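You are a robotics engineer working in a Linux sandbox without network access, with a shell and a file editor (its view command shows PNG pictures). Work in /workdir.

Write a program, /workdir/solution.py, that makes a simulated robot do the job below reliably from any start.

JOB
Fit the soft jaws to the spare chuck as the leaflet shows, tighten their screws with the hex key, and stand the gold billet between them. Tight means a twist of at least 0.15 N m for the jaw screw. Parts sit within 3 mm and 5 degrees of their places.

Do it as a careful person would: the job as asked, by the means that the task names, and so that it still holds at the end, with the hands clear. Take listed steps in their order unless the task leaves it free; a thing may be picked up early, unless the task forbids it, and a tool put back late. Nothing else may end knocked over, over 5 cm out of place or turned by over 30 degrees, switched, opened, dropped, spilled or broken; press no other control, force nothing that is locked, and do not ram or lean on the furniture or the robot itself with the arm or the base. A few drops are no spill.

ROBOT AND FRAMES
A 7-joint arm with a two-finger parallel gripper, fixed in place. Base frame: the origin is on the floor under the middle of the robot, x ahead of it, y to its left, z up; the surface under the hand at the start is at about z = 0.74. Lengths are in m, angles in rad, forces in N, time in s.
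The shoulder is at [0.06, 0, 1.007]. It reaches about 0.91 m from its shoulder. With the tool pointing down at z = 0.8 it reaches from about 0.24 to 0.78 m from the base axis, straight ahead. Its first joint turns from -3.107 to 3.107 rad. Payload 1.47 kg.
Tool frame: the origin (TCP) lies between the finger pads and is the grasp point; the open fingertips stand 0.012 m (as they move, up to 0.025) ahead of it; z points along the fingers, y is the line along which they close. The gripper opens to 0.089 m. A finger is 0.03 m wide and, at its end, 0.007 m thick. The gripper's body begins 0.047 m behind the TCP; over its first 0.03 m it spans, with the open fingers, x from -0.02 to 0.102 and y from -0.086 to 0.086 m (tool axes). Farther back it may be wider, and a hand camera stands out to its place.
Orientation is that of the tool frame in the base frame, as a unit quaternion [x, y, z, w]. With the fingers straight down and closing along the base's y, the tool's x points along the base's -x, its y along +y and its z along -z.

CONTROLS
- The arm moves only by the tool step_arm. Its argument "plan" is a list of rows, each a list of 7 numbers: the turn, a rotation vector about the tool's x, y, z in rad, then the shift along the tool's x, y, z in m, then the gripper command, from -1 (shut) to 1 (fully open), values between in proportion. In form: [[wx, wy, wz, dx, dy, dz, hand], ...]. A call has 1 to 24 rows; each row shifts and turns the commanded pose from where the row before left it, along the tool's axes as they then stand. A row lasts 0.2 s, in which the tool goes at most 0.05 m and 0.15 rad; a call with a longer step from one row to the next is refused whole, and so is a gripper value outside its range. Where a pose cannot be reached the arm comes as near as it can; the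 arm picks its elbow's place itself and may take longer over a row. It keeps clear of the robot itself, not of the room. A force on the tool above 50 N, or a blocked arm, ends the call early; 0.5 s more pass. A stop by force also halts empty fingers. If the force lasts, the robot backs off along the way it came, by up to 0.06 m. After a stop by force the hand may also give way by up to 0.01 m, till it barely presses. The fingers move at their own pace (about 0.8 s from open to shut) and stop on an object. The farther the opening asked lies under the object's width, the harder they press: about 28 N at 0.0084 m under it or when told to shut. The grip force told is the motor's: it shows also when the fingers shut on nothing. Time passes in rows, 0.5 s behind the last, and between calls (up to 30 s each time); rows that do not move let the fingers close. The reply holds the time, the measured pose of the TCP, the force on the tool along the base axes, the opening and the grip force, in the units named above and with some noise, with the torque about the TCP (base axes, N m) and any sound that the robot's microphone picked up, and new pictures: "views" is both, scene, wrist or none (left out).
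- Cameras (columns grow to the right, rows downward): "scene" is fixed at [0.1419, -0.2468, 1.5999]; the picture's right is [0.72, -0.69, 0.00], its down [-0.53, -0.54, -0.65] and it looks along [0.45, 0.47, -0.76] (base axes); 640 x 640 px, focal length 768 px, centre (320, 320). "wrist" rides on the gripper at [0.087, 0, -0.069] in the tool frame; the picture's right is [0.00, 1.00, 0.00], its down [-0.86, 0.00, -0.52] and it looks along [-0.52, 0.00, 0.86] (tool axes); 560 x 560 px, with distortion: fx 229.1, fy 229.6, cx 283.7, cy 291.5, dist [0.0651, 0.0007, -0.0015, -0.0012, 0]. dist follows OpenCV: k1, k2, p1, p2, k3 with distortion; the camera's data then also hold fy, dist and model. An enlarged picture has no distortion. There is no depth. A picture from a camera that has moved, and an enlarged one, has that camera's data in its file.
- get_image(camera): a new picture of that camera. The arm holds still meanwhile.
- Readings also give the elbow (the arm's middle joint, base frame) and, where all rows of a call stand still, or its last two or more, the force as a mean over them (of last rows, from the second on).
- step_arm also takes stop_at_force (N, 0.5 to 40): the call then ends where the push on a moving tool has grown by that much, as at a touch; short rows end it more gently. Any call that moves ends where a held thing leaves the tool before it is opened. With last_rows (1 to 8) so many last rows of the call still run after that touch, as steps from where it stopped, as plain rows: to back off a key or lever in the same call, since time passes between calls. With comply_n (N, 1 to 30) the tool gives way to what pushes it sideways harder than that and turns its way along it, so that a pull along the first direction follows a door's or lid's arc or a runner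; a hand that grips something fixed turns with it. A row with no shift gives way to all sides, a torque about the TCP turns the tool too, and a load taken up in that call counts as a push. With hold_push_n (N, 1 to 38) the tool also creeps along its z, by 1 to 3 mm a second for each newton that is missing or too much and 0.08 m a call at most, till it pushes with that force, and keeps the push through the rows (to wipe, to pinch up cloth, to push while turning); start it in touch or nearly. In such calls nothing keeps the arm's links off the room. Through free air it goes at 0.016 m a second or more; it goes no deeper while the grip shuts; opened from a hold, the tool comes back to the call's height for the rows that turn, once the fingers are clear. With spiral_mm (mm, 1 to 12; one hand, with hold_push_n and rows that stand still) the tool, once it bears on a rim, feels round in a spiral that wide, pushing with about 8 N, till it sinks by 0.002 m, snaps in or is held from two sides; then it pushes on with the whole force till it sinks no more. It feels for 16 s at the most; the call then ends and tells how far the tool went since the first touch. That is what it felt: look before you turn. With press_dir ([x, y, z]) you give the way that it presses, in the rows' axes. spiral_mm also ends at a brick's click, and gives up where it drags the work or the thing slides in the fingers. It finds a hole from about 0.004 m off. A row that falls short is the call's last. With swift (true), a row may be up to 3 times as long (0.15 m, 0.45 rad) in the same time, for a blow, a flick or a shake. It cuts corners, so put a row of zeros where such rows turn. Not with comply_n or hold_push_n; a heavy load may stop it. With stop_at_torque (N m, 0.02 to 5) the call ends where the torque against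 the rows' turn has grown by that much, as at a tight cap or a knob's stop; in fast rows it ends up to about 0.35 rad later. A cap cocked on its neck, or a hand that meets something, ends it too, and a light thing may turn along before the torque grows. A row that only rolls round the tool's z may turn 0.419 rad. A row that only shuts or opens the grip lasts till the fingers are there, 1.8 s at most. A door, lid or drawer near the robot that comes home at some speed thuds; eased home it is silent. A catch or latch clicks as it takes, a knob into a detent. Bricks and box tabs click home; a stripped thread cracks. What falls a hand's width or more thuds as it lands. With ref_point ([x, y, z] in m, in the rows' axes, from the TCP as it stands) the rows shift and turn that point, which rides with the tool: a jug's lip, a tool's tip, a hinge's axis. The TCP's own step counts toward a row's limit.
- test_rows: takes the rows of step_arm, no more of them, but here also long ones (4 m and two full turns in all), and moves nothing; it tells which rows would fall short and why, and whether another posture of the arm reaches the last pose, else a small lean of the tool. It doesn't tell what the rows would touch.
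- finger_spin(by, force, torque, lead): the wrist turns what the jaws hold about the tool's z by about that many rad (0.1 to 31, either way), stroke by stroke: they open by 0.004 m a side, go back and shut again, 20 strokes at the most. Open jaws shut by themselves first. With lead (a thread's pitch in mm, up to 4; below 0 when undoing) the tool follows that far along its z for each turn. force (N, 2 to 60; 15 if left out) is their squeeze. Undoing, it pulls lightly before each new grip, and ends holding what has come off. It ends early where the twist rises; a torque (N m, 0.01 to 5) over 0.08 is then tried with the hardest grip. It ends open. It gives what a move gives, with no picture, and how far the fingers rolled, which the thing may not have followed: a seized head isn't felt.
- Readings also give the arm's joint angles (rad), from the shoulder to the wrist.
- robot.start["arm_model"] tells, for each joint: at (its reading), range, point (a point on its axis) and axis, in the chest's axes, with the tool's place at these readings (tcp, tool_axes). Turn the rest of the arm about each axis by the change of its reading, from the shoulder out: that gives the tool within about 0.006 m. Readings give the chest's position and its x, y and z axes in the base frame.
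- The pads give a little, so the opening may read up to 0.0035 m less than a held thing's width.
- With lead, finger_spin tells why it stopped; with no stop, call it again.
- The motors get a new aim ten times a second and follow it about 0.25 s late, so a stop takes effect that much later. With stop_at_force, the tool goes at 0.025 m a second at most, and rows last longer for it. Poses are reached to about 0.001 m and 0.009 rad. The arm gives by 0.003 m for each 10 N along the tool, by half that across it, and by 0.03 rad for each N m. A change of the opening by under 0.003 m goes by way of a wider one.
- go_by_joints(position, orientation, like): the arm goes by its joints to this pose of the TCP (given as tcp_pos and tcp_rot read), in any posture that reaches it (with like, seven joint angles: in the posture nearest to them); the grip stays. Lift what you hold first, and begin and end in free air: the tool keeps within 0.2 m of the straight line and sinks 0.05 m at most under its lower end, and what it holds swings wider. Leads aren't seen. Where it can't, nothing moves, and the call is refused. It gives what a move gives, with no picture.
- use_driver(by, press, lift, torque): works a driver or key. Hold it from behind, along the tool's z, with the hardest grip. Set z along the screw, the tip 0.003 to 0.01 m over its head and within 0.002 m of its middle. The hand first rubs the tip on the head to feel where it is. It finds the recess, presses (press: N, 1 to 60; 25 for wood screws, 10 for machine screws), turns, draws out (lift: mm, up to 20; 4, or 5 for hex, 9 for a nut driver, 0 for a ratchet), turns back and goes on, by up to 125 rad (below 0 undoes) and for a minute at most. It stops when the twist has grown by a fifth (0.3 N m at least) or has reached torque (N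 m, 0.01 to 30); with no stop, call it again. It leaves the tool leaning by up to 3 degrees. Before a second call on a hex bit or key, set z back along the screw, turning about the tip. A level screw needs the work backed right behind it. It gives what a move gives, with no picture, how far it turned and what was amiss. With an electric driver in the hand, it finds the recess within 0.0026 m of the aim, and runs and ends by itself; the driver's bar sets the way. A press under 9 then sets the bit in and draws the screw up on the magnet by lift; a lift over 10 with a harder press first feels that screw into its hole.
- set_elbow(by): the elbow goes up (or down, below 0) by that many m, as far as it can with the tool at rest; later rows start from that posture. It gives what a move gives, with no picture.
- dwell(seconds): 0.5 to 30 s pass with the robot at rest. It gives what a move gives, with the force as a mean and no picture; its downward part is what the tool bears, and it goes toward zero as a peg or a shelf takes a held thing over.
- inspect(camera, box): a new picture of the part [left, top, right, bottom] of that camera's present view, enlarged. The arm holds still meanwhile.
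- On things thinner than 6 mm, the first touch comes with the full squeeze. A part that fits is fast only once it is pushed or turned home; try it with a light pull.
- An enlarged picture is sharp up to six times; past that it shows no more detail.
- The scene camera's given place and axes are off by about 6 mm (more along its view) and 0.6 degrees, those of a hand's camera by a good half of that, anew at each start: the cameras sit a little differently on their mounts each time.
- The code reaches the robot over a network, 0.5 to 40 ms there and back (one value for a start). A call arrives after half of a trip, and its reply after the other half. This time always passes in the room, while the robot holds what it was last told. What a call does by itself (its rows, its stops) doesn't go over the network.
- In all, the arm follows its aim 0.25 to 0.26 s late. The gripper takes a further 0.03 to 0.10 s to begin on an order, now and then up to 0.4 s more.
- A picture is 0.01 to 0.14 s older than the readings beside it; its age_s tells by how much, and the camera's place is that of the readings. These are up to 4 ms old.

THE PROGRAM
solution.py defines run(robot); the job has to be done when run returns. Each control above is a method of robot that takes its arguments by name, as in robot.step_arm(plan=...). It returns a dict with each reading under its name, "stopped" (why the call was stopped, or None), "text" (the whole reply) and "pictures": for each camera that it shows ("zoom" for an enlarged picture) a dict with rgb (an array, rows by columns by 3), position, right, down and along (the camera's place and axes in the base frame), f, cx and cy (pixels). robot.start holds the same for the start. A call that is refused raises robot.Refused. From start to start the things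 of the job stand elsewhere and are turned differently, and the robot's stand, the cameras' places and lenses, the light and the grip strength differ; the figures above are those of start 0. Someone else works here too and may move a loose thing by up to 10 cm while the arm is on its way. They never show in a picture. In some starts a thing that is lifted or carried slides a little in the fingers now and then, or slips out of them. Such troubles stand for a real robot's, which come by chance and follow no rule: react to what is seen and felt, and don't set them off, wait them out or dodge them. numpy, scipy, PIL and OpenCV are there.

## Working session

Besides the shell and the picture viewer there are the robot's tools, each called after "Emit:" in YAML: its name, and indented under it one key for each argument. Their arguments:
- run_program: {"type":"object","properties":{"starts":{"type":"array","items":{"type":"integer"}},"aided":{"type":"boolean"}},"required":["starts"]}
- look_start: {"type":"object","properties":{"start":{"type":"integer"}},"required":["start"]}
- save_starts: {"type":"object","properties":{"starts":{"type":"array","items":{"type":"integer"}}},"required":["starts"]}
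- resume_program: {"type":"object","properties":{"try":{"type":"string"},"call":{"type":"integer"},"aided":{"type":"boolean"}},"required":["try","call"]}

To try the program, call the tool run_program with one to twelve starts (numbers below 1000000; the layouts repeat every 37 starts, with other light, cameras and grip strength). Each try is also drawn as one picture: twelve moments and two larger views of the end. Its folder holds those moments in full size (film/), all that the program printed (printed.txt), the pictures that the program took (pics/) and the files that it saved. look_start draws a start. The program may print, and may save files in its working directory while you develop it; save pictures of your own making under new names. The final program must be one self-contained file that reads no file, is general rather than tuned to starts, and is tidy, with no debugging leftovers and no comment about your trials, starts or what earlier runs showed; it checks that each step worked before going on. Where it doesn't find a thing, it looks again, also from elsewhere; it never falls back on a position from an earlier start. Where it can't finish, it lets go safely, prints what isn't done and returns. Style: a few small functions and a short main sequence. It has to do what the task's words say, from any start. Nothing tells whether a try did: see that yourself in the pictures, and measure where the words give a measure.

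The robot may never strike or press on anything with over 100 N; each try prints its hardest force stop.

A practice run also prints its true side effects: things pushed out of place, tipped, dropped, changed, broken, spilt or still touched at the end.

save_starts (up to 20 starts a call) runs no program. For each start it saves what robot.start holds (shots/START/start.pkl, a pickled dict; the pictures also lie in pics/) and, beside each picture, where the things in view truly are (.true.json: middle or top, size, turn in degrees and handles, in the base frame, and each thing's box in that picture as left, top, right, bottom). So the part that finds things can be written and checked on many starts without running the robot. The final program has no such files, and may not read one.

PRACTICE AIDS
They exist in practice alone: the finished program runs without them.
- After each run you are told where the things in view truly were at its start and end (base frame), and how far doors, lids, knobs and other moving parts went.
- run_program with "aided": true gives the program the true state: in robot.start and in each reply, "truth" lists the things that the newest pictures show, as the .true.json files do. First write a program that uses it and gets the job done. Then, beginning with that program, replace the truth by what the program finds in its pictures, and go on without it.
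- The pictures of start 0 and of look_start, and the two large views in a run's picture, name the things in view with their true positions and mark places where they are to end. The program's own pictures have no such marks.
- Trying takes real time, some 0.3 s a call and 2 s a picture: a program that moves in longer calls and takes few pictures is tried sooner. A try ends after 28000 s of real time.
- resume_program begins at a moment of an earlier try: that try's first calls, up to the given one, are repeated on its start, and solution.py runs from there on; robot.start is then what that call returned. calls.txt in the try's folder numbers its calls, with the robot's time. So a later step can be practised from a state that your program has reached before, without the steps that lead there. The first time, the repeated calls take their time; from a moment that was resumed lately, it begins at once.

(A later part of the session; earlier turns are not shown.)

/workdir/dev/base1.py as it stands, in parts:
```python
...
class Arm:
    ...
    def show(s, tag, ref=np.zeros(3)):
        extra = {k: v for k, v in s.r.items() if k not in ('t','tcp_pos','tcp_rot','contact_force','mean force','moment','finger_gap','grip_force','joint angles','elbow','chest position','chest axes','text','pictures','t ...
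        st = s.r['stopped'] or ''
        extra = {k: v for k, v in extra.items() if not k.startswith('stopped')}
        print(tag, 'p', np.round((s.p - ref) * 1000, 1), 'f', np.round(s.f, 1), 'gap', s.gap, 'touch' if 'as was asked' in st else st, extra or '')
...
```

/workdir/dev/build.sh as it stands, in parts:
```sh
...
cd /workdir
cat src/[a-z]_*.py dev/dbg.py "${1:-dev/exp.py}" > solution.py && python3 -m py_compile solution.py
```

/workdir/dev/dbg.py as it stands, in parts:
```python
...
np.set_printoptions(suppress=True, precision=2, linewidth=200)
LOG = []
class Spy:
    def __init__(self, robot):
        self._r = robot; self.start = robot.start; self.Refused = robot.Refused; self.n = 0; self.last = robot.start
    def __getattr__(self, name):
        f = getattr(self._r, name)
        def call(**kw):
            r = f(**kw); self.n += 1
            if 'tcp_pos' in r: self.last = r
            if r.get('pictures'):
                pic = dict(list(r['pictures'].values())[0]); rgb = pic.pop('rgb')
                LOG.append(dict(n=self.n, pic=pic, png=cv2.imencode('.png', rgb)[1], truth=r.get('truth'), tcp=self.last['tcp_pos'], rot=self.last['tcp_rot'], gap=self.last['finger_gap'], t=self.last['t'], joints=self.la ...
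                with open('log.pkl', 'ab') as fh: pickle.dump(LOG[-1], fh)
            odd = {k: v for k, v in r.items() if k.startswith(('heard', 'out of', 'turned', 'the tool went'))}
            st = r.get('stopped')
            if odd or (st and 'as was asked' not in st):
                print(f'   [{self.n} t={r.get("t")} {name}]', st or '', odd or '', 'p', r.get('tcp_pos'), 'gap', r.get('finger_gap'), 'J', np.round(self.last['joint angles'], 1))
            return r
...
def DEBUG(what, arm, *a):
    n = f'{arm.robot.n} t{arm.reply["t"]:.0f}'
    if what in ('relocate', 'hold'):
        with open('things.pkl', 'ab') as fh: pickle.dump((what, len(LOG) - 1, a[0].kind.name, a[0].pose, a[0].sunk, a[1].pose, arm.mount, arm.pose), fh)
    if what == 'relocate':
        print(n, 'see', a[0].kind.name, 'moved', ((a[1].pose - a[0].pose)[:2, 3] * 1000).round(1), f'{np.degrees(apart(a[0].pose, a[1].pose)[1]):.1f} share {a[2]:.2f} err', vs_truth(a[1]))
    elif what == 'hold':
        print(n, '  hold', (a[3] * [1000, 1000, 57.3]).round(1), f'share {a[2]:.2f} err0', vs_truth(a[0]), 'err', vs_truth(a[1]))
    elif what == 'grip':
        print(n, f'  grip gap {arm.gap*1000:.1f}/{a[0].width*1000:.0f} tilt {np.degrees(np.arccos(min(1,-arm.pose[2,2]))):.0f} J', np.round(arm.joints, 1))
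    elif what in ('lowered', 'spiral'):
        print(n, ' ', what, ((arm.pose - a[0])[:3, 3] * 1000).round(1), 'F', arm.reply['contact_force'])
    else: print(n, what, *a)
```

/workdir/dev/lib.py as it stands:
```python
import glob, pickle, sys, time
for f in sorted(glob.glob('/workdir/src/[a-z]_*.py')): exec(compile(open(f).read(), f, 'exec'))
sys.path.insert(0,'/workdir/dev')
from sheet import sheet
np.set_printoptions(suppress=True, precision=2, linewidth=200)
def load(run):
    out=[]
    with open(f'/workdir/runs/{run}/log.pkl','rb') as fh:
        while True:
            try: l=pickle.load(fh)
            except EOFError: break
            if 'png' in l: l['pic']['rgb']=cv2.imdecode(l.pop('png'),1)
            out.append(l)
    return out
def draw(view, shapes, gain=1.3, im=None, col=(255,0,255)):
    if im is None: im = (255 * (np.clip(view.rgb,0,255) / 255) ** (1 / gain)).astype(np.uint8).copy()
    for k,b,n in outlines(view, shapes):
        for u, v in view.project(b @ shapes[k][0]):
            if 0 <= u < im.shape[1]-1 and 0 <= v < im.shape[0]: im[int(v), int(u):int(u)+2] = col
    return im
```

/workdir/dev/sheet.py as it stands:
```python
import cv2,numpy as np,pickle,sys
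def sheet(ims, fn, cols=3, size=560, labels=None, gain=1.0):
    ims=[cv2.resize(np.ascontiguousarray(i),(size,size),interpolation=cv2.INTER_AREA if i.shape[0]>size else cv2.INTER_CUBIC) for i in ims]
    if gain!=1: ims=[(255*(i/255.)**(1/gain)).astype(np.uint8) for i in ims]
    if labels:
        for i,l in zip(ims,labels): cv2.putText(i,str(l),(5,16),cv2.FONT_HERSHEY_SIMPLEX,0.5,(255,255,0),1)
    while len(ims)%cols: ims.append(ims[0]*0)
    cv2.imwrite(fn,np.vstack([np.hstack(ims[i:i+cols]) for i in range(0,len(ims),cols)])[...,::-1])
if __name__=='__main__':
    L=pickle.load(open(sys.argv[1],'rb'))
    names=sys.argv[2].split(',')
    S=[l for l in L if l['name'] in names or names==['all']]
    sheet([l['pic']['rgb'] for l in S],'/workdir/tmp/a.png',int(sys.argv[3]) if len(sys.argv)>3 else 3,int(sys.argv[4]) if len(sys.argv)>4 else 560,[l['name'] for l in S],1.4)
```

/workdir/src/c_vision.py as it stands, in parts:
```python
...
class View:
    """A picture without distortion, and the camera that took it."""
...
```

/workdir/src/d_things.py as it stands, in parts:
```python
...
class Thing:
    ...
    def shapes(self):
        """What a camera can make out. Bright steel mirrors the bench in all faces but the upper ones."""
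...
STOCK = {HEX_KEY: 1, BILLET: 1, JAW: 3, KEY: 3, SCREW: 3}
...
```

Emit:
run_program:
  starts: [0,1,2,17]
  aided: true

```text
start 0: the program crashed; ended at 837 s after 532 calls; force stops 0; side effects: none; picture: runs/020_start0/film.png
truly, at the start (base frame, m): brass drive key middle [0.555, 0.365, 0.749], turned -109.0 degrees; soft jaw middle [0.635, 0.329, 0.755], turned 17.0 degrees; brass drive key middle [0.461, 0.37, 0.749], turned -32.0 degrees; soft jaw middle [0.806, 0.417, 0.755], turned -2.0 degrees; brass drive key middle [0.713, 0.339, 0.749], turned -1.0 degrees; soft jaw middle [0.661, 0.432, 0.755], turned 13.0 degrees; anodized setting billet middle [0.716, -0.028, 0.77], turned -66.0 degrees; jaw screw middle [0.545, -0.023, 0.767], turned -67.0 degrees; jaw screw middle [0.564, -0.065, 0.767], turned -67.0 degrees; jaw screw middle [0.582, -0.107, 0.767], turned -67.0 degrees
truly, at the end (base frame, m): soft jaw middle [0.686, 0.169, 0.835], turned 1.0 degrees; soft jaw middle [0.617, 0.13, 0.835], turned -121.0 degrees; soft jaw middle [0.617, 0.211, 0.835], turned 120.0 degrees; anodized setting billet middle [0.716, -0.028, 0.77], turned -66.0 degrees; jaw screw middle [0.62, 0.205, 0.84], turned -35.0 degrees; jaw screw middle [0.68, 0.17, 0.84], turned -29.0 degrees; jaw screw middle [0.62, 0.136, 0.84], turned -42.0 degrees; leaflet middle [0.87, 0.16, 0.873], turned -88.0 degrees; screw rack middle [0.564, -0.065, 0.754], turned -67.0 degrees; key holder middle [0.713, -0.227, 0.76], turned -117.0 degrees
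r [-0.4 -0.7  0.3  0. ]
370 t500   grip gap 13.3/13 tilt 0 J [ 0.3  0.5 -0.5  2.   0.3  0.8 -0.2]
374 t506   hold [-2.8  5.4 -2.3] share 0.73 err0 [ 0.2 -0.7 -0.9  0. ] err [-4.1 -0.7 -6.4  0. ]
390 t521   lowered [0.  0.3 2.3] F [0.0, 0.4, -0.5]
   [391 t=530.8 step_arm] stopped in row 10: it sank and bears again, or is held from two sides; the commanded pose is now the measured one {'the tool went since the first touch': [0.0006, 0.0008, -0.002]} p [0.6199, 0.1363, 0.8761] gap 0.0132 J [ 0.6  0.5 -0.4  1.7  0.2  1.   0.1]
391 t531   spiral [ 0.7  1.1 -2. ] F [-0.2, 0.1, -0.6]
395 t534 see screw moved [2.9 0.8] 1.0 share 0.81 err [ 2.9 -0.  -0.4  0. ]
the screw does not sit right; looking again
413 t565 see screw moved [-0.1  0.1] 3.0 share 0.81 err [-0.4 -0.3  0.3  0. ]
421 t573   grip gap 13.3/13 tilt 0 J [ 0.5  0.4 -0.6  2.1  0.4  0.7 -0.3]
425 t579   hold [-7.9  9.  -0.4] share 0.61 err0 [0.7 0.4 0.2 0. ] err [-6.4 -3.7 -8.8  0. ]
433 t589   lowered [0.7 0.7 0.2] F [-2.2, 1.6, 0.5]
437 t592 see screw moved [1.9 1.4] 2.0 share 0.76 err [ 1.9  1.4 -0.4  0. ]
441 t625 see screw moved [-4.2 -3.7] 0.6 share 0.20 err [-9.3  0.7 37.5  0. ]
the screw is not where it should be; looking again
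460 t662 see screw moved [-2.8 -7.4] 1.3 share 0.12 err [-8.2 -3.3 37.5  0. ]
the screw is not where it should be; looking again
478 t696 see screw moved [-2.9 -7.7] 1.5 share 0.12 err [-8.2 -3.1 37.5  0. ]
the screw is not where it should be; looking again
496 t730 see screw moved [-3.8 -4.2] 0.0 share 0.19 err [-9.6  0.4 37.5  0. ]
the screw is not where it should be; looking again
514 t783 see screw moved [-3.8 -3.9] 0.5 share 0.20 err [-9.5  1.1 37.5  0. ]
the screw is not where it should be; looking again
532 t837 see screw moved [-4.4 -4.3] 0.1 share 0.20 err [-10.    0.1  37.5   0. ]
the screw is not where it should be; looking again
Traceback (most recent call last):
  File "solution.py", line 1012, in run
    _run(Spy(robot))
    ~~~~^^^^^^^^^^^^
  File "solution.py", line 963, in run
    persist(arm, bench, kind, fit_part)
    ~~~~~~~^^^^^^^^^^^^^^^^^^^^^^^^^^^^
  File "solution.py", line 955, in persist
    raise Unfinished(f"the step with the {kind.name} failed again and again")
<run_path>.Unfinished: the step with the screw failed again and again

start 1: the program crashed; ended at 535 s after 368 calls; force stops 0; side effects: none; picture: runs/020_start1/film.png
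truly, at the start (base frame, m): brass drive key middle [0.42, 0.369, 0.749], turned 61.0 degrees; soft jaw middle [0.702, 0.386, 0.755], turned 17.0 degrees; brass drive key middle [0.533, 0.423, 0.749], turned -13.0 degrees; soft jaw middle [0.611, 0.442, 0.755], turned -34.0 degrees; brass drive key middle [0.516, 0.459, 0.749], turned -8.0 degrees; soft jaw middle [0.547, 0.572, 0.755], turned 2.0 degrees; anodized setting billet middle [0.705, 0.04, 0.77], turned 9.0 degrees; jaw screw middle [0.562, 0.052, 0.767], turned -57.0 degrees; jaw screw middle [0.587, 0.014, 0.767], turned -57.0 degrees; jaw screw middle [0.612, -0.025, 0.767], turned -57.0 degrees; screw rack middle [0.587, 0.014, 0.754], turned -57.0 degrees
truly, at the end (base frame, m): soft jaw middle [0.567, 0.261, 0.835], turned 120.0 degrees; soft jaw middle [0.637, 0.221, 0.835], turned 0.0 degrees; soft jaw middle [0.566, 0.18, 0.835], turned -120.0 degrees; anodized setting billet middle [0.705, 0.04, 0.77], turned 9.0 degrees; jaw screw middle [0.63, 0.22, 0.84], turned -46.0 degrees; jaw screw middle [0.57, 0.255, 0.84], turned -31.0 degrees; jaw screw middle [0.612, -0.025, 0.767], turned -57.0 degrees; screw rack middle [0.587, 0.014, 0.754], turned -57.0 degrees; leaflet middle [0.884, 0.239, 0.873], turned -84.0 degrees; key holder middle [0.718, -0.041, 0.76], turned -109.0 degrees
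 lowered [ 0.4  0.2 -0.2] F [-0.2, -0.4, 0.2]
198 t256 see soft jaw moved [0.4 0.9] 0.2 share 0.99 err [ 0.1  0.5 -0.1  0.2]
202 t262 see soft jaw moved [-0.9  0. ] 0.2 share 0.72 err [-0.7 -0.5 -0.1  0. ]
207 t269   grip gap 29.8/30 tilt 20 J [ 0.7  1.2  0.5  0.9 -0.9  1.  -1.9]
211 t277   hold [ 1.4 -1.2  0.6] share 0.89 err0 [-0.   0.2 -0.1  0.2] err [0.9 1.8 0.6 0.2]
216 t284   lowered [0.3 0.2 0.3] F [0.1, -0.5, 0.1]
220 t287 see soft jaw moved [-0.   0.2] 0.2 share 0.77 err [ 0.7  0.6 -0.1  0.2]
224 t292 see screw moved [0.2 0.1] 1.7 share 0.80 err [0.2 0.2 0.4 0. ]
229 t298   grip gap 13.0/13 tilt 0 J [-0.1  0.4  0.1  2.  -0.1  0.7 -0. ]
233 t303   hold [ 6.8 -1.5 -6.7] share 0.47 err0 [-0.1  0.1 -0.3  0. ] err [1.9 1.3 1.5 0. ]
240 t312   lowered [ 0.2 -0.1  0.1] F [1.0, 0.1, 1.0]
244 t316 see screw moved [2.6 3.3] 2.8 share 0.77 err [ 2.5  3.4 -0.3  0. ]
the screw does not sit right; looking again
262 t350 see screw moved [ 7.4 -5.3] 0.2 share 0.22 err [  2.2 -10.5  37.6   0. ]
the screw is not where it should be; looking again
280 t388 see screw moved [ 7.2 -3.6] 0.6 share 0.09 err [ 1.9 -8.5 37.6  0. ]
the screw is not where it should be; looking again
298 t424 see screw moved [0.3 1.1] 0.4 share 0.78 err [-0.4  0.5  0.4  0. ]
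314 t437   grip gap 12.9/13 tilt 0 J [ 0.3  0.4 -0.2  2.1  0.1  0.7 -0. ]
318 t442   hold [-1.3  5.2 -3. ] share 0.55 err0 [-0.2 -0.4  0.1  0. ] err [-3. -2. -5.  0.]
328 t454   lowered [ 0.2 -0.2  0.2] F [0.5, 0.2, 0.7]
332 t457 see screw moved [3.  2.8] 1.6 share 0.75 err [ 2.9  3.3 -0.3  0. ]
the screw does not sit right; looking again
350 t495 see screw moved [ 7. -4.] 0.8 share 0.21 err [ 1.6 -9.1 37.6  0. ]
the screw is not where it should be; looking again
368 t535 see screw moved [ 6.7 -4.4] 10.0 share 0.22 err [ 1.6 -9.6 37.6  0. ]
the screw is not where it should be; looking again
Traceback (most recent call last):
  File "solution.py", line 1012, in run
    _run(Spy(robot))
    ~~~~^^^^^^^^^^^^
  File "solution.py", line 963, in run
    persist(arm, bench, kind, fit_part)
    ~~~~~~~^^^^^^^^^^^^^^^^^^^^^^^^^^^^
  File "solution.py", line 955, in persist
    raise Unfinished(f"the step with the {kind.name} failed again and again")
<run_path>.Unfinished: the step with the screw failed again and again

start 2: the program crashed; ended at 649 s after 440 calls; force stops 0; side effects: none; picture: runs/020_start2/film.png
truly, at the start (base frame, m): brass drive key middle [0.627, 0.328, 0.749], turned 61.0 degrees; soft jaw middle [0.708, 0.368, 0.755], turned 19.0 degrees; brass drive key middle [0.535, 0.322, 0.749], turned 0.0 degrees; soft jaw middle [0.681, 0.425, 0.755], turned 0.0 degrees; brass drive key middle [0.523, 0.409, 0.749], turned 116.0 degrees; soft jaw middle [0.74, 0.508, 0.755], turned 127.0 degrees; anodized setting billet middle [0.697, -0.049, 0.77], turned -150.0 degrees; jaw screw middle [0.548, -0.001, 0.767], turned -90.0 degrees; jaw screw middle [0.548, -0.047, 0.767], turned -90.0 degrees; jaw screw middle [0.548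, -0.093, 0.767], turned -90.0 degrees; red-handled hex key middle [0.578, -0.231, 0.804], turned -79.0 degrees; key holder middle [0.578, -0.231, 0.76], turned -79.0 degrees; screw rack middle [0.548, -0.047, 0.754], turned -90.0 degrees
truly, at the end (base frame, m): soft jaw middle [0.686, 0.17, 0.835], turned 0.0 degrees; soft jaw middle [0.617, 0.211, 0.835], turned 120.0 degrees; soft jaw middle [0.617, 0.13, 0.835], turned -120.0 degrees; anodized setting billet middle [0.697, -0.049, 0.77], turned -150.0 degrees; jaw screw middle [0.62, 0.136, 0.84], turned -80.0 degrees; jaw screw middle [0.62, 0.205, 0.84], turned -55.0 degrees; jaw screw middle [0.68, 0.17, 0.84], turned -44.0 degrees; leaflet middle [0.907, 0.251, 0.873], turned -92.0 degrees; screw rack middle [0.547, -0.047, 0.754], turned -90.0 degrees; red-handled hex key middle [0.578, -0.231, 0.804], turned -79.0 degrees; key holder middle [0.578, -0.231, 0.76], turned -79.0 degrees
0.6 -1.   0.4] share 0.70 err0 [ 0.4  0.5 -0.4  0.3] err [0.7 1.1 0.7 0.3]
247 t370   lowered [ 0.2  0.9 -0. ] F [0.2, -0.3, 0.4]
251 t374 see soft jaw moved [0.4 0.6] 0.1 share 0.77 err [ 0.1 -0.4 -0.3  0.2]
255 t379 see screw moved [0.1 0.3] 1.4 share 0.79 err [ 0.  -0.   0.2  0. ]
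270 t393   grip gap 13.2/13 tilt 0 J [-0.4  0.3  0.3  2.2 -0.2  0.7  0.1]
274 t398   hold [-3.4  5.9 -1.6] share 0.87 err0 [-0.2 -0.4 -0.2  0. ] err [-4.  -2.6 -6.   0. ]
287 t411   lowered [-0.1  0.1  0.5] F [0.6, 0.0, 0.6]
291 t415 see screw moved [2.4 2.5] 0.6 share 0.75 err [ 2.2  2.3 -0.5  0. ]
the screw does not sit right; looking again
309 t448 see screw moved [0.7 1.2] 0.8 share 0.78 err [0.2 0.  0.2 0. ]
320 t458   grip gap 12.7/13 tilt 0 J [-0.4  0.3  0.4  2.2 -0.2  0.7  0.3]
324 t463   hold [ 2.   2.  -4.5] share 0.76 err0 [-0.3  0.  -0.6  0. ] err [-1.3  0.  -2.4  0. ]
334 t474   lowered [0.2 0.  0.4] F [-0.4, 0.2, 0.6]
338 t478 see screw moved [ 3.2 -0.6] 6.6 share 0.77 err [ 3.1 -1.1 -0.5  0. ]
the screw does not sit right; looking again
356 t512 see screw moved [ 5.7 -3.2] 1.6 share 0.21 err [-0.1 -8.1 37.5  0. ]
the screw is not where it should be; looking again
374 t550 see screw moved [ 4.4 -1.1] 1.4 share 0.21 err [-1.5 -5.8 37.5  0. ]
the screw is not where it should be; looking again
392 t584 see screw moved [9.6 5.8] 1.2 share 0.38 err [ 3.8  1.4 37.5  0. ]
the screw is not where it should be; looking again
410 t617 see screw moved [-0.2  0.4] 1.6 share 0.79 err [-0.5  0.3  0.2  0. ]
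425 t630   grip gap 12.7/13 tilt 0 J [-0.4  0.3  0.2  2.1 -0.1  0.7  0.1]
429 t636   hold [ 1.9  2.2 -4.5] share 0.60 err0 [ 0.   0.6 -0.8  0. ] err [-1.   0.1 -2.8  0. ]
436 t645   lowered [-0.3 -0.3  0.1] F [0.4, -0.5, 0.9]
440 t649 see screw moved [1.9 1.9] 2.1 share 0.73 err [ 1.7  2.1 -0.5  0. ]
the screw does not sit right; looking again
Traceback (most recent call last):
  File "solution.py", line 1012, in run
    _run(Spy(robot))
    ~~~~^^^^^^^^^^^^
  File "solution.py", line 963, in run
    persist(arm, bench, kind, fit_part)
    ~~~~~~~^^^^^^^^^^^^^^^^^^^^^^^^^^^^
  File "solution.py", line 955, in persist
    raise Unfinished(f"the step with the {kind.name} failed again and again")
<run_path>.Unfinished: the step with the screw failed again and again

start 17: the program crashed; ended at 718 s after 425 calls; force stops 0; side effects: none; picture: runs/020_start17/film.png
truly, at the start (base frame, m): brass drive key middle [0.465, 0.398, 0.749], turned 8.0 degrees; soft jaw middle [0.601, 0.466, 0.755], turned -17.0 degrees; brass drive key middle [0.582, 0.556, 0.749], turned 2.0 degrees; soft jaw middle [0.672, 0.547, 0.755], turned 4.0 degrees; brass drive key middle [0.414, 0.545, 0.749], turned 43.0 degrees; soft jaw middle [0.621, 0.648, 0.755], turned -10.0 degrees; anodized setting billet middle [0.64, 0.058, 0.77], turned -85.0 degrees; jaw screw middle [0.501, 0.071, 0.767], turned -93.0 degrees; jaw screw middle [0.499, 0.025, 0.767], turned -93.0 degrees; jaw screw middle [0.497, -0.021, 0.767], turned -93.0 degrees; screw rack middle [0.499, 0.025, 0.754], turned -93.0 degrees
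truly, at the end (base frame, m): brass drive key middle [0.558, 0.215, 0.821], turned 60.0 degrees; soft jaw middle [0.637, 0.271, 0.835], turned 0.0 degrees; soft jaw middle [0.567, 0.31, 0.835], turned 120.0 degrees; soft jaw middle [0.515, 0.478, 0.755], turned -158.0 degrees; anodized setting billet middle [0.64, 0.058, 0.77], turned -85.0 degrees; jaw screw middle [0.501, 0.071, 0.767], turned -93.0 degrees; jaw screw middle [0.499, 0.025, 0.767], turned -93.0 degrees; jaw screw middle [0.497, -0.021, 0.767], turned -93.0 degrees
 0.9  1.4 -0.1  0.6 -0.4  0.8  1. ]
214 t313   hold [0.2 0.6 0.5] share 0.75 err0 [ 0.8 -1.3 -0.1  0.3] err [ 0.7 -0.6 -0.4  0.3]
230 t327   lowered [ 0.3 -0.2  0.2] F [0.3, 0.7, 0.7]
234 t331 see soft jaw moved [1.1 0.8] 0.1 share 1.00 err [ 0.8  0.1 -0.1  0.3]
238 t335 see soft jaw moved [-0.4  0.3] 0.5 share 0.99 err [ 0.5  0.4 -0.1 -0.2]
252 t349   grip gap 29.9/30 tilt 0 J [ 0.4  0.8  0.6  1.5 -0.6  0.9 -0.4]
256 t355   hold [ 1.6 -1.  -0.5] share 0.80 err0 [ 0.1 -0.2  0.2  0.3] err [-0.6  1.   1.2  0.3]
270 t369   lowered [ 0.4 -0.4 -0.1] F [0.0, -0.7, 0.3]
274 t373 see soft jaw moved [ 1.5 -0.5] 0.1 share 0.91 err [ 1.5  0.2 -0.1  0.1]
no loose soft jaw is to be seen; looking again
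293 t428 see soft jaw moved [ 0.7 -1.6] 0.3 share 0.85 err [-0.6 -0.4 -0.4 -0.4]
299 t437   grip gap 58.2/57 tilt 60 J [ 0.7  1.3  0.3  0.8  1.3  0.4 -1.8]
303 t444   hold [-0.6  4.4 -3.6] share 0.44 err0 [0.6 0.9 2.9 0.2] err [-3.7  0.5  0.2  0.2]
319 t458   lowered [0.1 0.8 2.2] F [-1.0, -0.2, 1.2]
323 t462 see soft jaw moved [0.8 0.5] 2.2 share 0.44 err [ 1.7  0.9 -0.1  0.5]
the soft jaw is not where it should be; looking again
342 t516 see soft jaw moved [ 0.  -0.1] 0.2 share 0.92 err [-0.1  0.2 -0.4 -0.5]
355 t530   grip gap 0.0/57 tilt 60 J [ 0.4  0.9  0.9  2.1 -2.1  1.3  2.4]
the fingers did not close on the soft jaw; looking again
375 t594 see soft jaw moved [-0.1  0.1] 0.1 share 0.92 err [ 0.2  0.7 -0.4  0.4]
the fingers met something on the way to the soft jaw; looking again
396 t648 see soft jaw moved [0.2 0.4] 0.2 share 0.82 err [-0.5  0.3 -0.4  0.6]
the fingers met something on the way to the soft jaw; looking again
417 t710 see soft jaw moved [ 0.5 -0.3] 0.1 share 0.83 err [ 0.3  0.6 -0.4 -0. ]
424 t717   grip gap 0.2/57 tilt 60 J [ 0.9  1.2  0.6  1.2 -1.5  1.7  2.4]
the fingers did not close on the soft jaw; looking again
Traceback (most recent call last):
  File "solution.py", line 1012, in run
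    _run(Spy(robot))
    ~~~~^^^^^^^^^^^^
  File "solution.py", line 963, in run
    persist(arm, bench, kind, fit_part)
    ~~~~~~~^^^^^^^^^^^^^^^^^^^^^^^^^^^^
  File "solution.py", line 955, in persist
    raise Unfinished(f"the step with the {kind.name} failed again and again")
<run_path>.Unfinished: the step with the soft jaw failed again and again
```

```bash
cd /workdir && python3 - <<'E'
p='dev/dbg.py'; s=open(p).read()
s=s.replace("LOG = []\n","""LOG = []
_print = print
def dprint(*a):
    with open('dbg.txt', 'a') as fh: _print(*a, file=fh)
def print(*a):
    _print(*a); dprint('>>', *a)
""")
s=s.replace("                print(f'   [","                dprint(f'   [").replace("        print(n,","        dprint(n,").replace("else: print(n,","else: dprint(n,")
open(p,'w').write(s)
E
cd dev && cat >> lib.py <<'E'
KN={k.name:k for k in STOCK}
def things_of(run):
    out=[]
    with open(f'/workdir/runs/{run}/things.pkl','rb') as fh:
        while True:
            try: out.append(pickle.load(fh))
            except EOFError: return out
E
cat > show.py <<'E'
from lib import *
# show.py run:n,n,n ...   pictures by call number, with expected (green) and found (magenta) outlines
ims=[]
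for a in sys.argv[2:]:
    r,ns=a.split(':'); L=load(r); T={L[t[1]]['n']:t for t in things_of(r)}
    for n in map(int,ns.split(',')):
        l=min(L,key=lambda l:abs(l['n']-n))
        if l['n'] in T:
            what,i,k,p0,sunk,p1,M,P=T[l['n']]; v=View(l['pic'],M)
            im=draw(v,Thing(KN[k],p0,sunk).shapes(),col=(0,255,0)); ims.append(draw(v,Thing(KN[k],p1,sunk).shapes(),im=im))
        else: ims.append(draw(View(l['pic']),[]))
size=int(sys.argv[1]); sheet(ims,'../tmp/a.png',1280//size,size)
E
python3 show.py 320 020_start1:233,244,318,332 020_start2:274,291,324,338 020_start17:293,303,323,342; head -30 ../runs/020_start17/printed.txt
```

```text
41 t81 see key moved [ 1.7 -0.6] 6.4 share 0.91 err [ 0.3 -0.3 -0.1 -2.2]
46 t87   grip gap 0.0/12 tilt 0 J [ 0.7  0.9  0.5  1.4 -0.4  1.   0.5]
the fingers did not close on the key; looking again
65 t136 see key moved [ 1.7 -0.2] 8.2 share 1.00 err [ 0.8  0.2 -0.1  0.4]
81 t150   grip gap 12.3/12 tilt 0 J [ 0.7  0.7  0.4  1.7 -0.4  0.8  0.4]
85 t155   hold [ 2.5 -0.8 -5. ] share 0.83 err0 [ 0.8  0.2 -0.1  0.5] err [1.1 0.2 0.8 0.5]
101 t170   lowered [0.2 1.  7.9] F [0.3, -0.2, 0.8]
   [102 t=174.2 step_arm] stopped in row 10: it sank and bears again, or is held from two sides; the commanded pose is now the measured one {'the tool went since the first touch': [-0.0003, -0.0015, -0.0079]} p [0.6535, 0.2703, 0.8465] gap 0.0123 J [ 0.3  0.7  0.2  1.3 -0.1  1.1  0.5]
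102 t174   spiral [-0.2 -0.6 -0.2] F [-0.2, -0.1, 0.6]
106 t178 see key moved [-1.  -0.6] 1.7 share 0.85 err [-0.7  0.3 -0.1  1.9]
110 t183 see key moved [1.  0.5] 4.0 share 0.82 err [-0.4  0.3 -0.1 -1.9]
115 t189   grip gap 12.0/12 tilt 0 J [ 0.6  0.6  0.2  1.8 -0.2  0.7  0.8]
119 t196   hold [ 1.9  0.1 -4.3] share 0.75 err0 [ 0.3 -0.3 -0.3  0. ] err [ 0.3 -0.3 -0.3 -0. ]
125 t202   lowered [ 0.8 -0.2  7.4] F [-1.0, 0.0, -0.8]
   [126 t=205.3 step_arm] stopped in row 10: it sank and bears again, or is held from two sides; the commanded pose is now the measured one {'the tool went since the first touch': [-0.0013, -0.0006, -0.0074]} p [0.5585, 0.2153, 0.8468] gap 0.012 J [ 0.1  0.4  0.3  1.9 -0.1  0.9 -0.5]
126 t205   spiral [-0.5 -0.8 -0.3] F [0.1, -0.2, -0.7]
130 t209 see key moved [-0.6 -0.7] 0.1 share 0.69 err [ 0.4  0.4 -0.1  0.1]
134 t215 see key moved [0.5 0. ] 1.0 share 0.69 err [ 0.1 -0.1 -0.1 -0.2]
146 t226   grip gap 12.0/12 tilt 20 J [ 0.9  1.2  0.   0.9 -0.3  0.9  1. ]
150 t234   hold [ 0.2 -0.3  0.4] share 0.90 err0 [ 0.5 -0.5 -0.4  0.1] err [ 0.4 -0.2 -0.1  0.1]
162 t245   lowered [ 0.1 -0.4  6.6] F [-0.3, -0.7, 0.6]
   [163 t=248.0 step_arm] stopped in row 10: it sank and bears again, or is held from two sides; the commanded pose is now the measured one {'the tool went since the first touch': [-0.0005, -0.0004, -0.0071]} p [0.5589, 0.3228, 0.8503] gap 0.012 J [-0.1  0.7  0.8  1.7 -0.1  1.  -1.5]
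163 t248   spiral [-0.6 -0.9 -0.3] F [0.2, -0.5, 0.6]
167 t252 see key moved [-0.3 -0.2] 0.4 share 0.73 err [ 0.4 -0.  -0.1  0.5]
171 t260 see soft jaw moved [ 0.6 -0.1] 0.1 share 0.77 err [-0.6 -0.3 -0.1 -0.4]
176 t266   grip gap 29.8/30 tilt 0 J [ 0.7  1.2  0.1  0.7 -0.1  1.2  1. ]
180 t272   hold [ 0.1  1.4 -2.9] share 0.91 err0 [-0.4  0.   0.4  0.2] err [-1.3  0.  -0.7  0.2]
185 t278   lowered [0.1 0.4 9.5] F [-0.2, -0.5, 0.8]
   [186 t=281.1 step_arm] stopped in row 10: it sank and bears again, or is held from two sides; the commanded pose is now the measured one {'the tool went since the first touch': [-0.0002, -0.0005, -0.0091]} p [0.6415, 0.2704, 0.8545] gap 0.0298 J [ 0.4  0.7  0.1  1.4 -0.1  1.1  0.5]
186 t281   spiral [-0.5 -0.5 -0. ] F [0.5, 0.2, -0.2]
```

View /workdir/tmp/a.png

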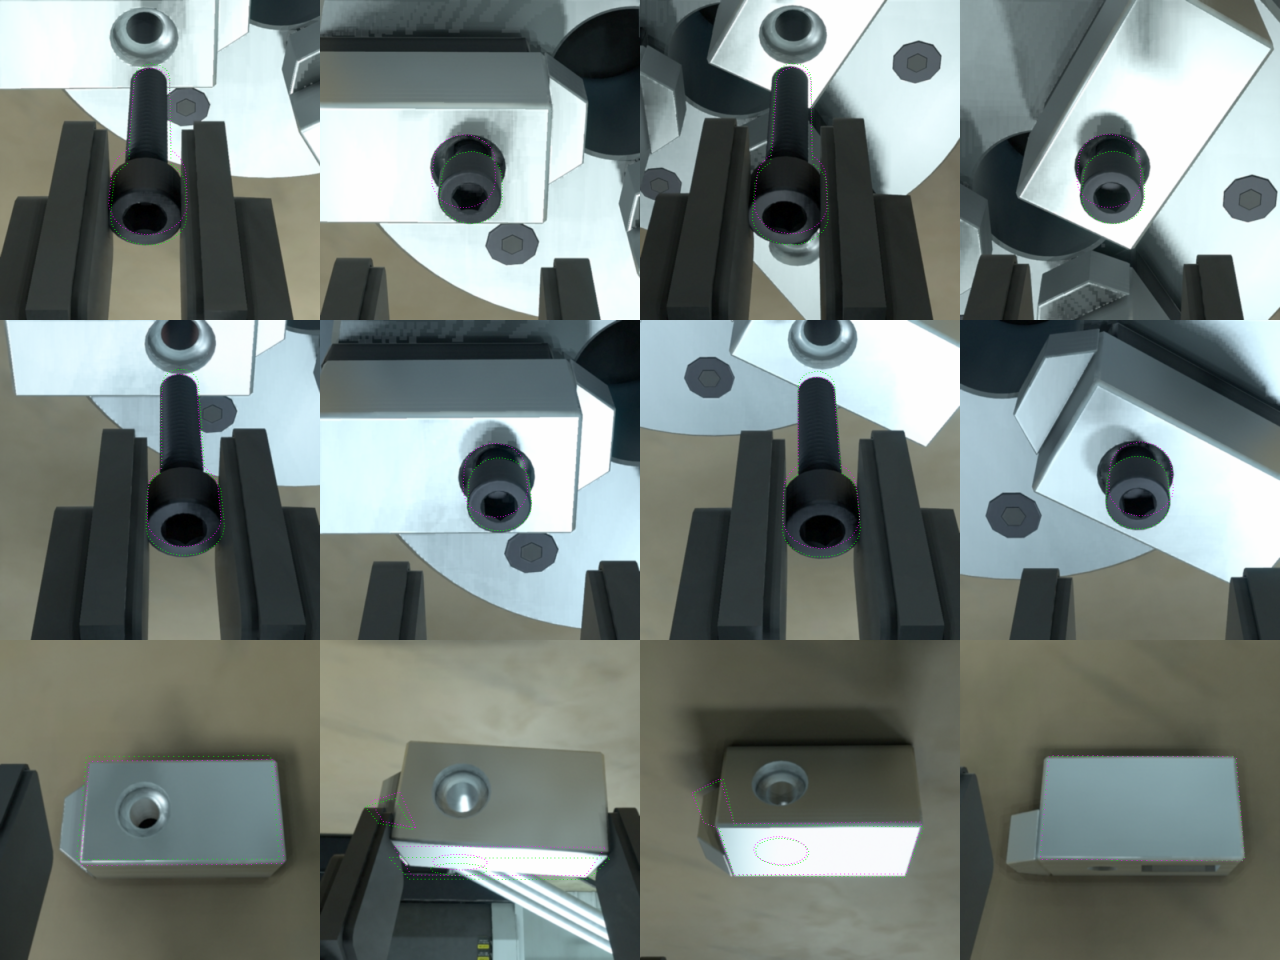

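```bash
cd /workdir/runs && for s in 0 1 2; do echo "== $s"; grep -v "see \|spiral\|sank" 020_start$s/printed.txt | head -42 | cut -c1-170 | grep -v "grip gap 12\.[0-4]\|grip gap 29\.[6-9]\|grip gap 30.0"; done
```

```text
== 0
61 t102   hold [ 2.1 -1.4 -2.2] share 0.75 err0 [ 0.3 -0.1  0.2  0.3] err [ 1.4 -0.1  1.6  0.3]
77 t117   lowered [0.1 0.6 0.3] F [-0.2, -0.6, 1.3]
97 t143   hold [ 1.5  0.6 -2.9] share 0.88 err0 [-0.4 -0.3  0.4 -0.1] err [-0.4 -0.2 -0.2 -0.1]
104 t151   lowered [0.1 0.3 0.9] F [-0.3, -0.3, 0.0]
the key did not come up; looking again
   [125 t=174.8 step_arm] stopped in row 1: the held thing left the tool; the commanded pose is now the measured one  p [0.7167, 0.3383, 0.8243] gap 0.0 J [ 0.5  1.  -0. 
155 t229   grip gap 11.9/12 tilt 10 J [ 0.6  1.1 -0.1  0.9  0.   1.   0.6]
159 t234   hold [ 0.1  0.5 -0.4] share 0.88 err0 [ 0.6 -0.1  0.3  0.1] err [ 0.6 -0.1 -0.1  0.1]
169 t244   lowered [-0.   0.3  1.3] F [0.2, -0.6, 1.1]
194 t271   hold [ 1.5 -0.8 -0.9] share 0.75 err0 [-0.9 -0.5  0.1 -0.2] err [ 0.4 -0.5  0.9 -0.2]
204 t280   lowered [0.9 0.5 9.9] F [-0.2, 0.5, 0.4]
219 t301   grip gap 30.1/30 tilt 10 J [ 0.7  1.1 -0.1  0.9  0.   0.9  0.4]
223 t309   hold [ 0.8 -0.9 -0.9] share 0.87 err0 [-0.  -0.5 -0.8 -0. ] err [-0.2 -0.2  0.2 -0. ]
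229 t316   lowered [ 0.3  1.1 -0.2] F [-0.8, -0.2, 0.5]
247 t341   hold [ 0.1  0.6 -0.4] share 0.76 err0 [-0.2  0.5 -0.2  0.5] err [ 0.1  0.4 -0.6  0.5]
263 t355   lowered [-0.1 -0.   0.5] F [-0.5, 0.1, 0.6]
286 t381   hold [ 1.5  3.1 -0.7] share 0.86 err0 [0.3 0.1 3.5 0.2] err [-0.3 -0.9  0.5  0.2]
297 t391   lowered [0.5 0.1 4. ] F [-0.3, 1.4, 0.5]
   [298 t=408.5 step_arm]  {'the tool went since the first touch': [-0.0005, 0.0021, -0.0004]} p [0.6144, 0.1273, 0.8581] gap 0.03 J [ 0.8  0.5 -0.7  1.8  0.4  1.   2.1]
313 t428   grip gap 13.0/13 tilt 0 J [ 0.4  0.3 -0.5  2.2  0.2  0.7 -0.2]
317 t433   hold [-6.9  9.5 -0.4] share 0.63 err0 [ 0.5 -0.3  0.6  0. ] err [-5.7 -4.  -8.9  0. ]
332 t448   lowered [0.7 1.  1. ] F [-0.7, -0.2, 1.3]
the screw does not sit right; looking again
370 t500   grip gap 13.3/13 tilt 0 J [ 0.3  0.5 -0.5  2.   0.3  0.8 -0.2]
374 t506   hold [-2.8  5.4 -2.3] share 0.73 err0 [ 0.2 -0.7 -0.9  0. ] err [-4.1 -0.7 -6.4  0. ]
390 t521   lowered [0.  0.3 2.3] F [0.0, 0.4, -0.5]
the screw does not sit right; looking again
421 t573   grip gap 13.3/13 tilt 0 J [ 0.5  0.4 -0.6  2.1  0.4  0.7 -0.3]
425 t579   hold [-7.9  9.  -0.4] share 0.61 err0 [0.7 0.4 0.2 0. ] err [-6.4 -3.7 -8.8  0. ]
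433 t589   lowered [0.7 0.7 0.2] F [-2.2, 1.6, 0.5]
the screw is not where it should be; looking again
the screw is not where it should be; looking again
the screw is not where it should be; looking again
the screw is not where it should be; looking again
the screw is not where it should be; looking again
the screw is not where it should be; looking again
== 1
56 t96   hold [-2.  -2.4 11.4] share 0.67 err0 [-0.2 -0.4  1.1 -0.2] err [ 2.9 -0.5  4.1 -0.3]
62 t103   lowered [-0.2  0.1  1.4] F [-0.6, 0.1, 0.6]
80 t126   hold [ 2.3 -1.6 -0.3] share 0.73 err0 [-0.6 -0.5 -0.6 -0.3] err [ 0.5  1.3  1.  -0.3]
95 t140   lowered [-0.5 -0.5  0.1] F [-0.1, -0.2, 0.9]
112 t161   hold [-1.   3.3 -1. ] share 0.68 err0 [-0.4  0.4  2.4  0.3] err [-1.2  1.7 -0.9  0.3]
128 t176   lowered [0.1 0.4 2.5] F [0.4, -0.2, 0.7]
149 t202   grip gap 30.1/30 tilt 0 J [ 0.6  1.1  0.1  0.9 -0.1  1.2  1.3]
153 t207   hold [ 1.  -0.8 -0.3] share 0.84 err0 [-0.7  0.1 -0.5 -0.2] err [ 0.3  0.1  0.3 -0.2]
162 t216   lowered [ 0.1  0.2 -0.1] F [-0.7, -1.3, 0.8]
184 t238   grip gap 30.1/30 tilt 10 J [ 0.5  1.2  0.2  0.8 -0.3  1.   0.4]
188 t245   hold [ 1.7 -1.3  0.2] share 0.80 err0 [ 0.4 -0.8 -0.2 -0.1] err [-0.3  0.5  1.4 -0.1]
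194 t252   lowered [ 0.4  0.2 -0.2] F [-0.2, -0.4, 0.2]
211 t277   hold [ 1.4 -1.2  0.6] share 0.89 err0 [-0.   0.2 -0.1  0.2] err [0.9 1.8 0.6 0.2]
216 t284   lowered [0.3 0.2 0.3] F [0.1, -0.5, 0.1]
229 t298   grip gap 13.0/13 tilt 0 J [-0.1  0.4  0.1  2.  -0.1  0.7 -0. ]
233 t303   hold [ 6.8 -1.5 -6.7] share 0.47 err0 [-0.1  0.1 -0.3  0. ] err [1.9 1.3 1.5 0. ]
240 t312   lowered [ 0.2 -0.1  0.1] F [1.0, 0.1, 1.0]
the screw does not sit right; looking again
the screw is not where it should be; looking again
the screw is not where it should be; looking again
314 t437   grip gap 12.9/13 tilt 0 J [ 0.3  0.4 -0.2  2.1  0.1  0.7 -0. ]
318 t442   hold [-1.3  5.2 -3. ] share 0.55 err0 [-0.2 -0.4  0.1  0. ] err [-3. -2. -5.  0.]
328 t454   lowered [ 0.2 -0.2  0.2] F [0.5, 0.2, 0.7]
the screw does not sit right; looking again
the screw is not where it should be; looking again
the screw is not where it should be; looking again
Traceback (most recent call last):
  File "solution.py", line 1012, in run
    _run(Spy(robot))
    ~~~~^^^^^^^^^^^^
  File "solution.py", line 963, in run
    persist(arm, bench, kind, fit_part)
    ~~~~~~~^^^^^^^^^^^^^^^^^^^^^^^^^^^^
  File "solution.py", line 955, in persist
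== 2
47 t90   grip gap 11.8/12 tilt 0 J [ 0.1  1.   0.6  1.3 -0.6  1.  -0.2]
51 t95   hold [-5.3  4.4 -0.8] share 0.86 err0 [ 0.6 -0.1 -0.3  0.1] err [-5.  -0.1 -4.7  0.1]
57 t102   lowered [ 0.2 -0.3 -0. ] F [-0.4, 0.1, 0.7]
77 t125   grip gap 11.8/12 tilt 0 J [ 0.2  0.7  0.5  1.8 -0.4  0.8  0.9]
81 t132   hold [-6.4  5.1 -0.9] share 0.88 err0 [ 0.2 -0.3 -0.2 -0.1] err [-3.2 -6.3 -5.2 -0.1]
97 t145   lowered [0.7 0.2 7.3] F [-0.5, 0.4, -0.7]
121 t175   hold [-2.7  2.4 -0.9] share 0.61 err0 [-0.3 -0.2  0.3  0.3] err [-1.8  2.5 -2.   0.3]
129 t184   lowered [-0.2  0.2 -0. ] F [-0.3, 0.6, 0.2]
150 t209   hold [ 1.8 -1.9 -0.7] share 0.74 err0 [-0.6  0.6 -0.7  0.1] err [0.7 0.6 1.5 0.1]
155 t216   lowered [-0.6  0.2  9.1] F [0.3, 0.5, -0.7]
173 t245   hold [ 2.2 -1.3 -0. ] share 0.81 err0 [ 0.2 -0.4 -0.2 -0.1] err [-0.7  1.2  1.4 -0.1]
187 t259   lowered [ 0.1 -0.   0.1] F [-0.5, 0.2, 0.8]
204 t280   grip gap 57.7/57 tilt 30 J [ 0.5  1.4  0.4  0.7 -0.5  0.7  0.2]
   [206 t=284.1 step_arm] stopped in row 6: the held thing left the tool; the commanded pose is now the measured one  p [0.523, 0.3781, 0.8269] gap 0.0001 J [-0.   0.5  0
stopped in row 6: the held thing left the tool; the commanded pose is now the measured one; looking again
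237 t354   grip gap 30.1/30 tilt 0 J [ 0.6  1.   0.2  1.1 -0.2  1.1  1.6]
242 t363   hold [ 0.6 -1.   0.4] share 0.70 err0 [ 0.4  0.5 -0.4  0.3] err [0.7 1.1 0.7 0.3]
247 t370   lowered [ 0.2  0.9 -0. ] F [0.2, -0.3, 0.4]
270 t393   grip gap 13.2/13 tilt 0 J [-0.4  0.3  0.3  2.2 -0.2  0.7  0.1]
274 t398   hold [-3.4  5.9 -1.6] share 0.87 err0 [-0.2 -0.4 -0.2  0. ] err [-4.  -2.6 -6.   0. ]
287 t411   lowered [-0.1  0.1  0.5] F [0.6, 0.0, 0.6]
the screw does not sit right; looking again
320 t458   grip gap 12.7/13 tilt 0 J [-0.4  0.3  0.4  2.2 -0.2  0.7  0.3]
324 t463   hold [ 2.   2.  -4.5] share 0.76 err0 [-0.3  0.  -0.6  0. ] err [-1.3  0.  -2.4  0. ]
334 t474   lowered [0.2 0.  0.4] F [-0.4, 0.2, 0.6]
the screw does not sit right; looking again
the screw is not where it should be; looking again
the screw is not where it should be; looking again
the screw is not where it should be; looking again
425 t630   grip gap 12.7/13 tilt 0 J [-0.4  0.3  0.2  2.1 -0.1  0.7  0.1]
429 t636   hold [ 1.9  2.2 -4.5] share 0.60 err0 [ 0.   0.6 -0.8  0. ] err [-1.   0.1 -2.8  0. ]
436 t645   lowered [-0.3 -0.3  0.1] F [0.4, -0.5, 0.9]
the screw does not sit right; looking again
Traceback (most recent call last):
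  File "solution.py", line 1012, in run
```

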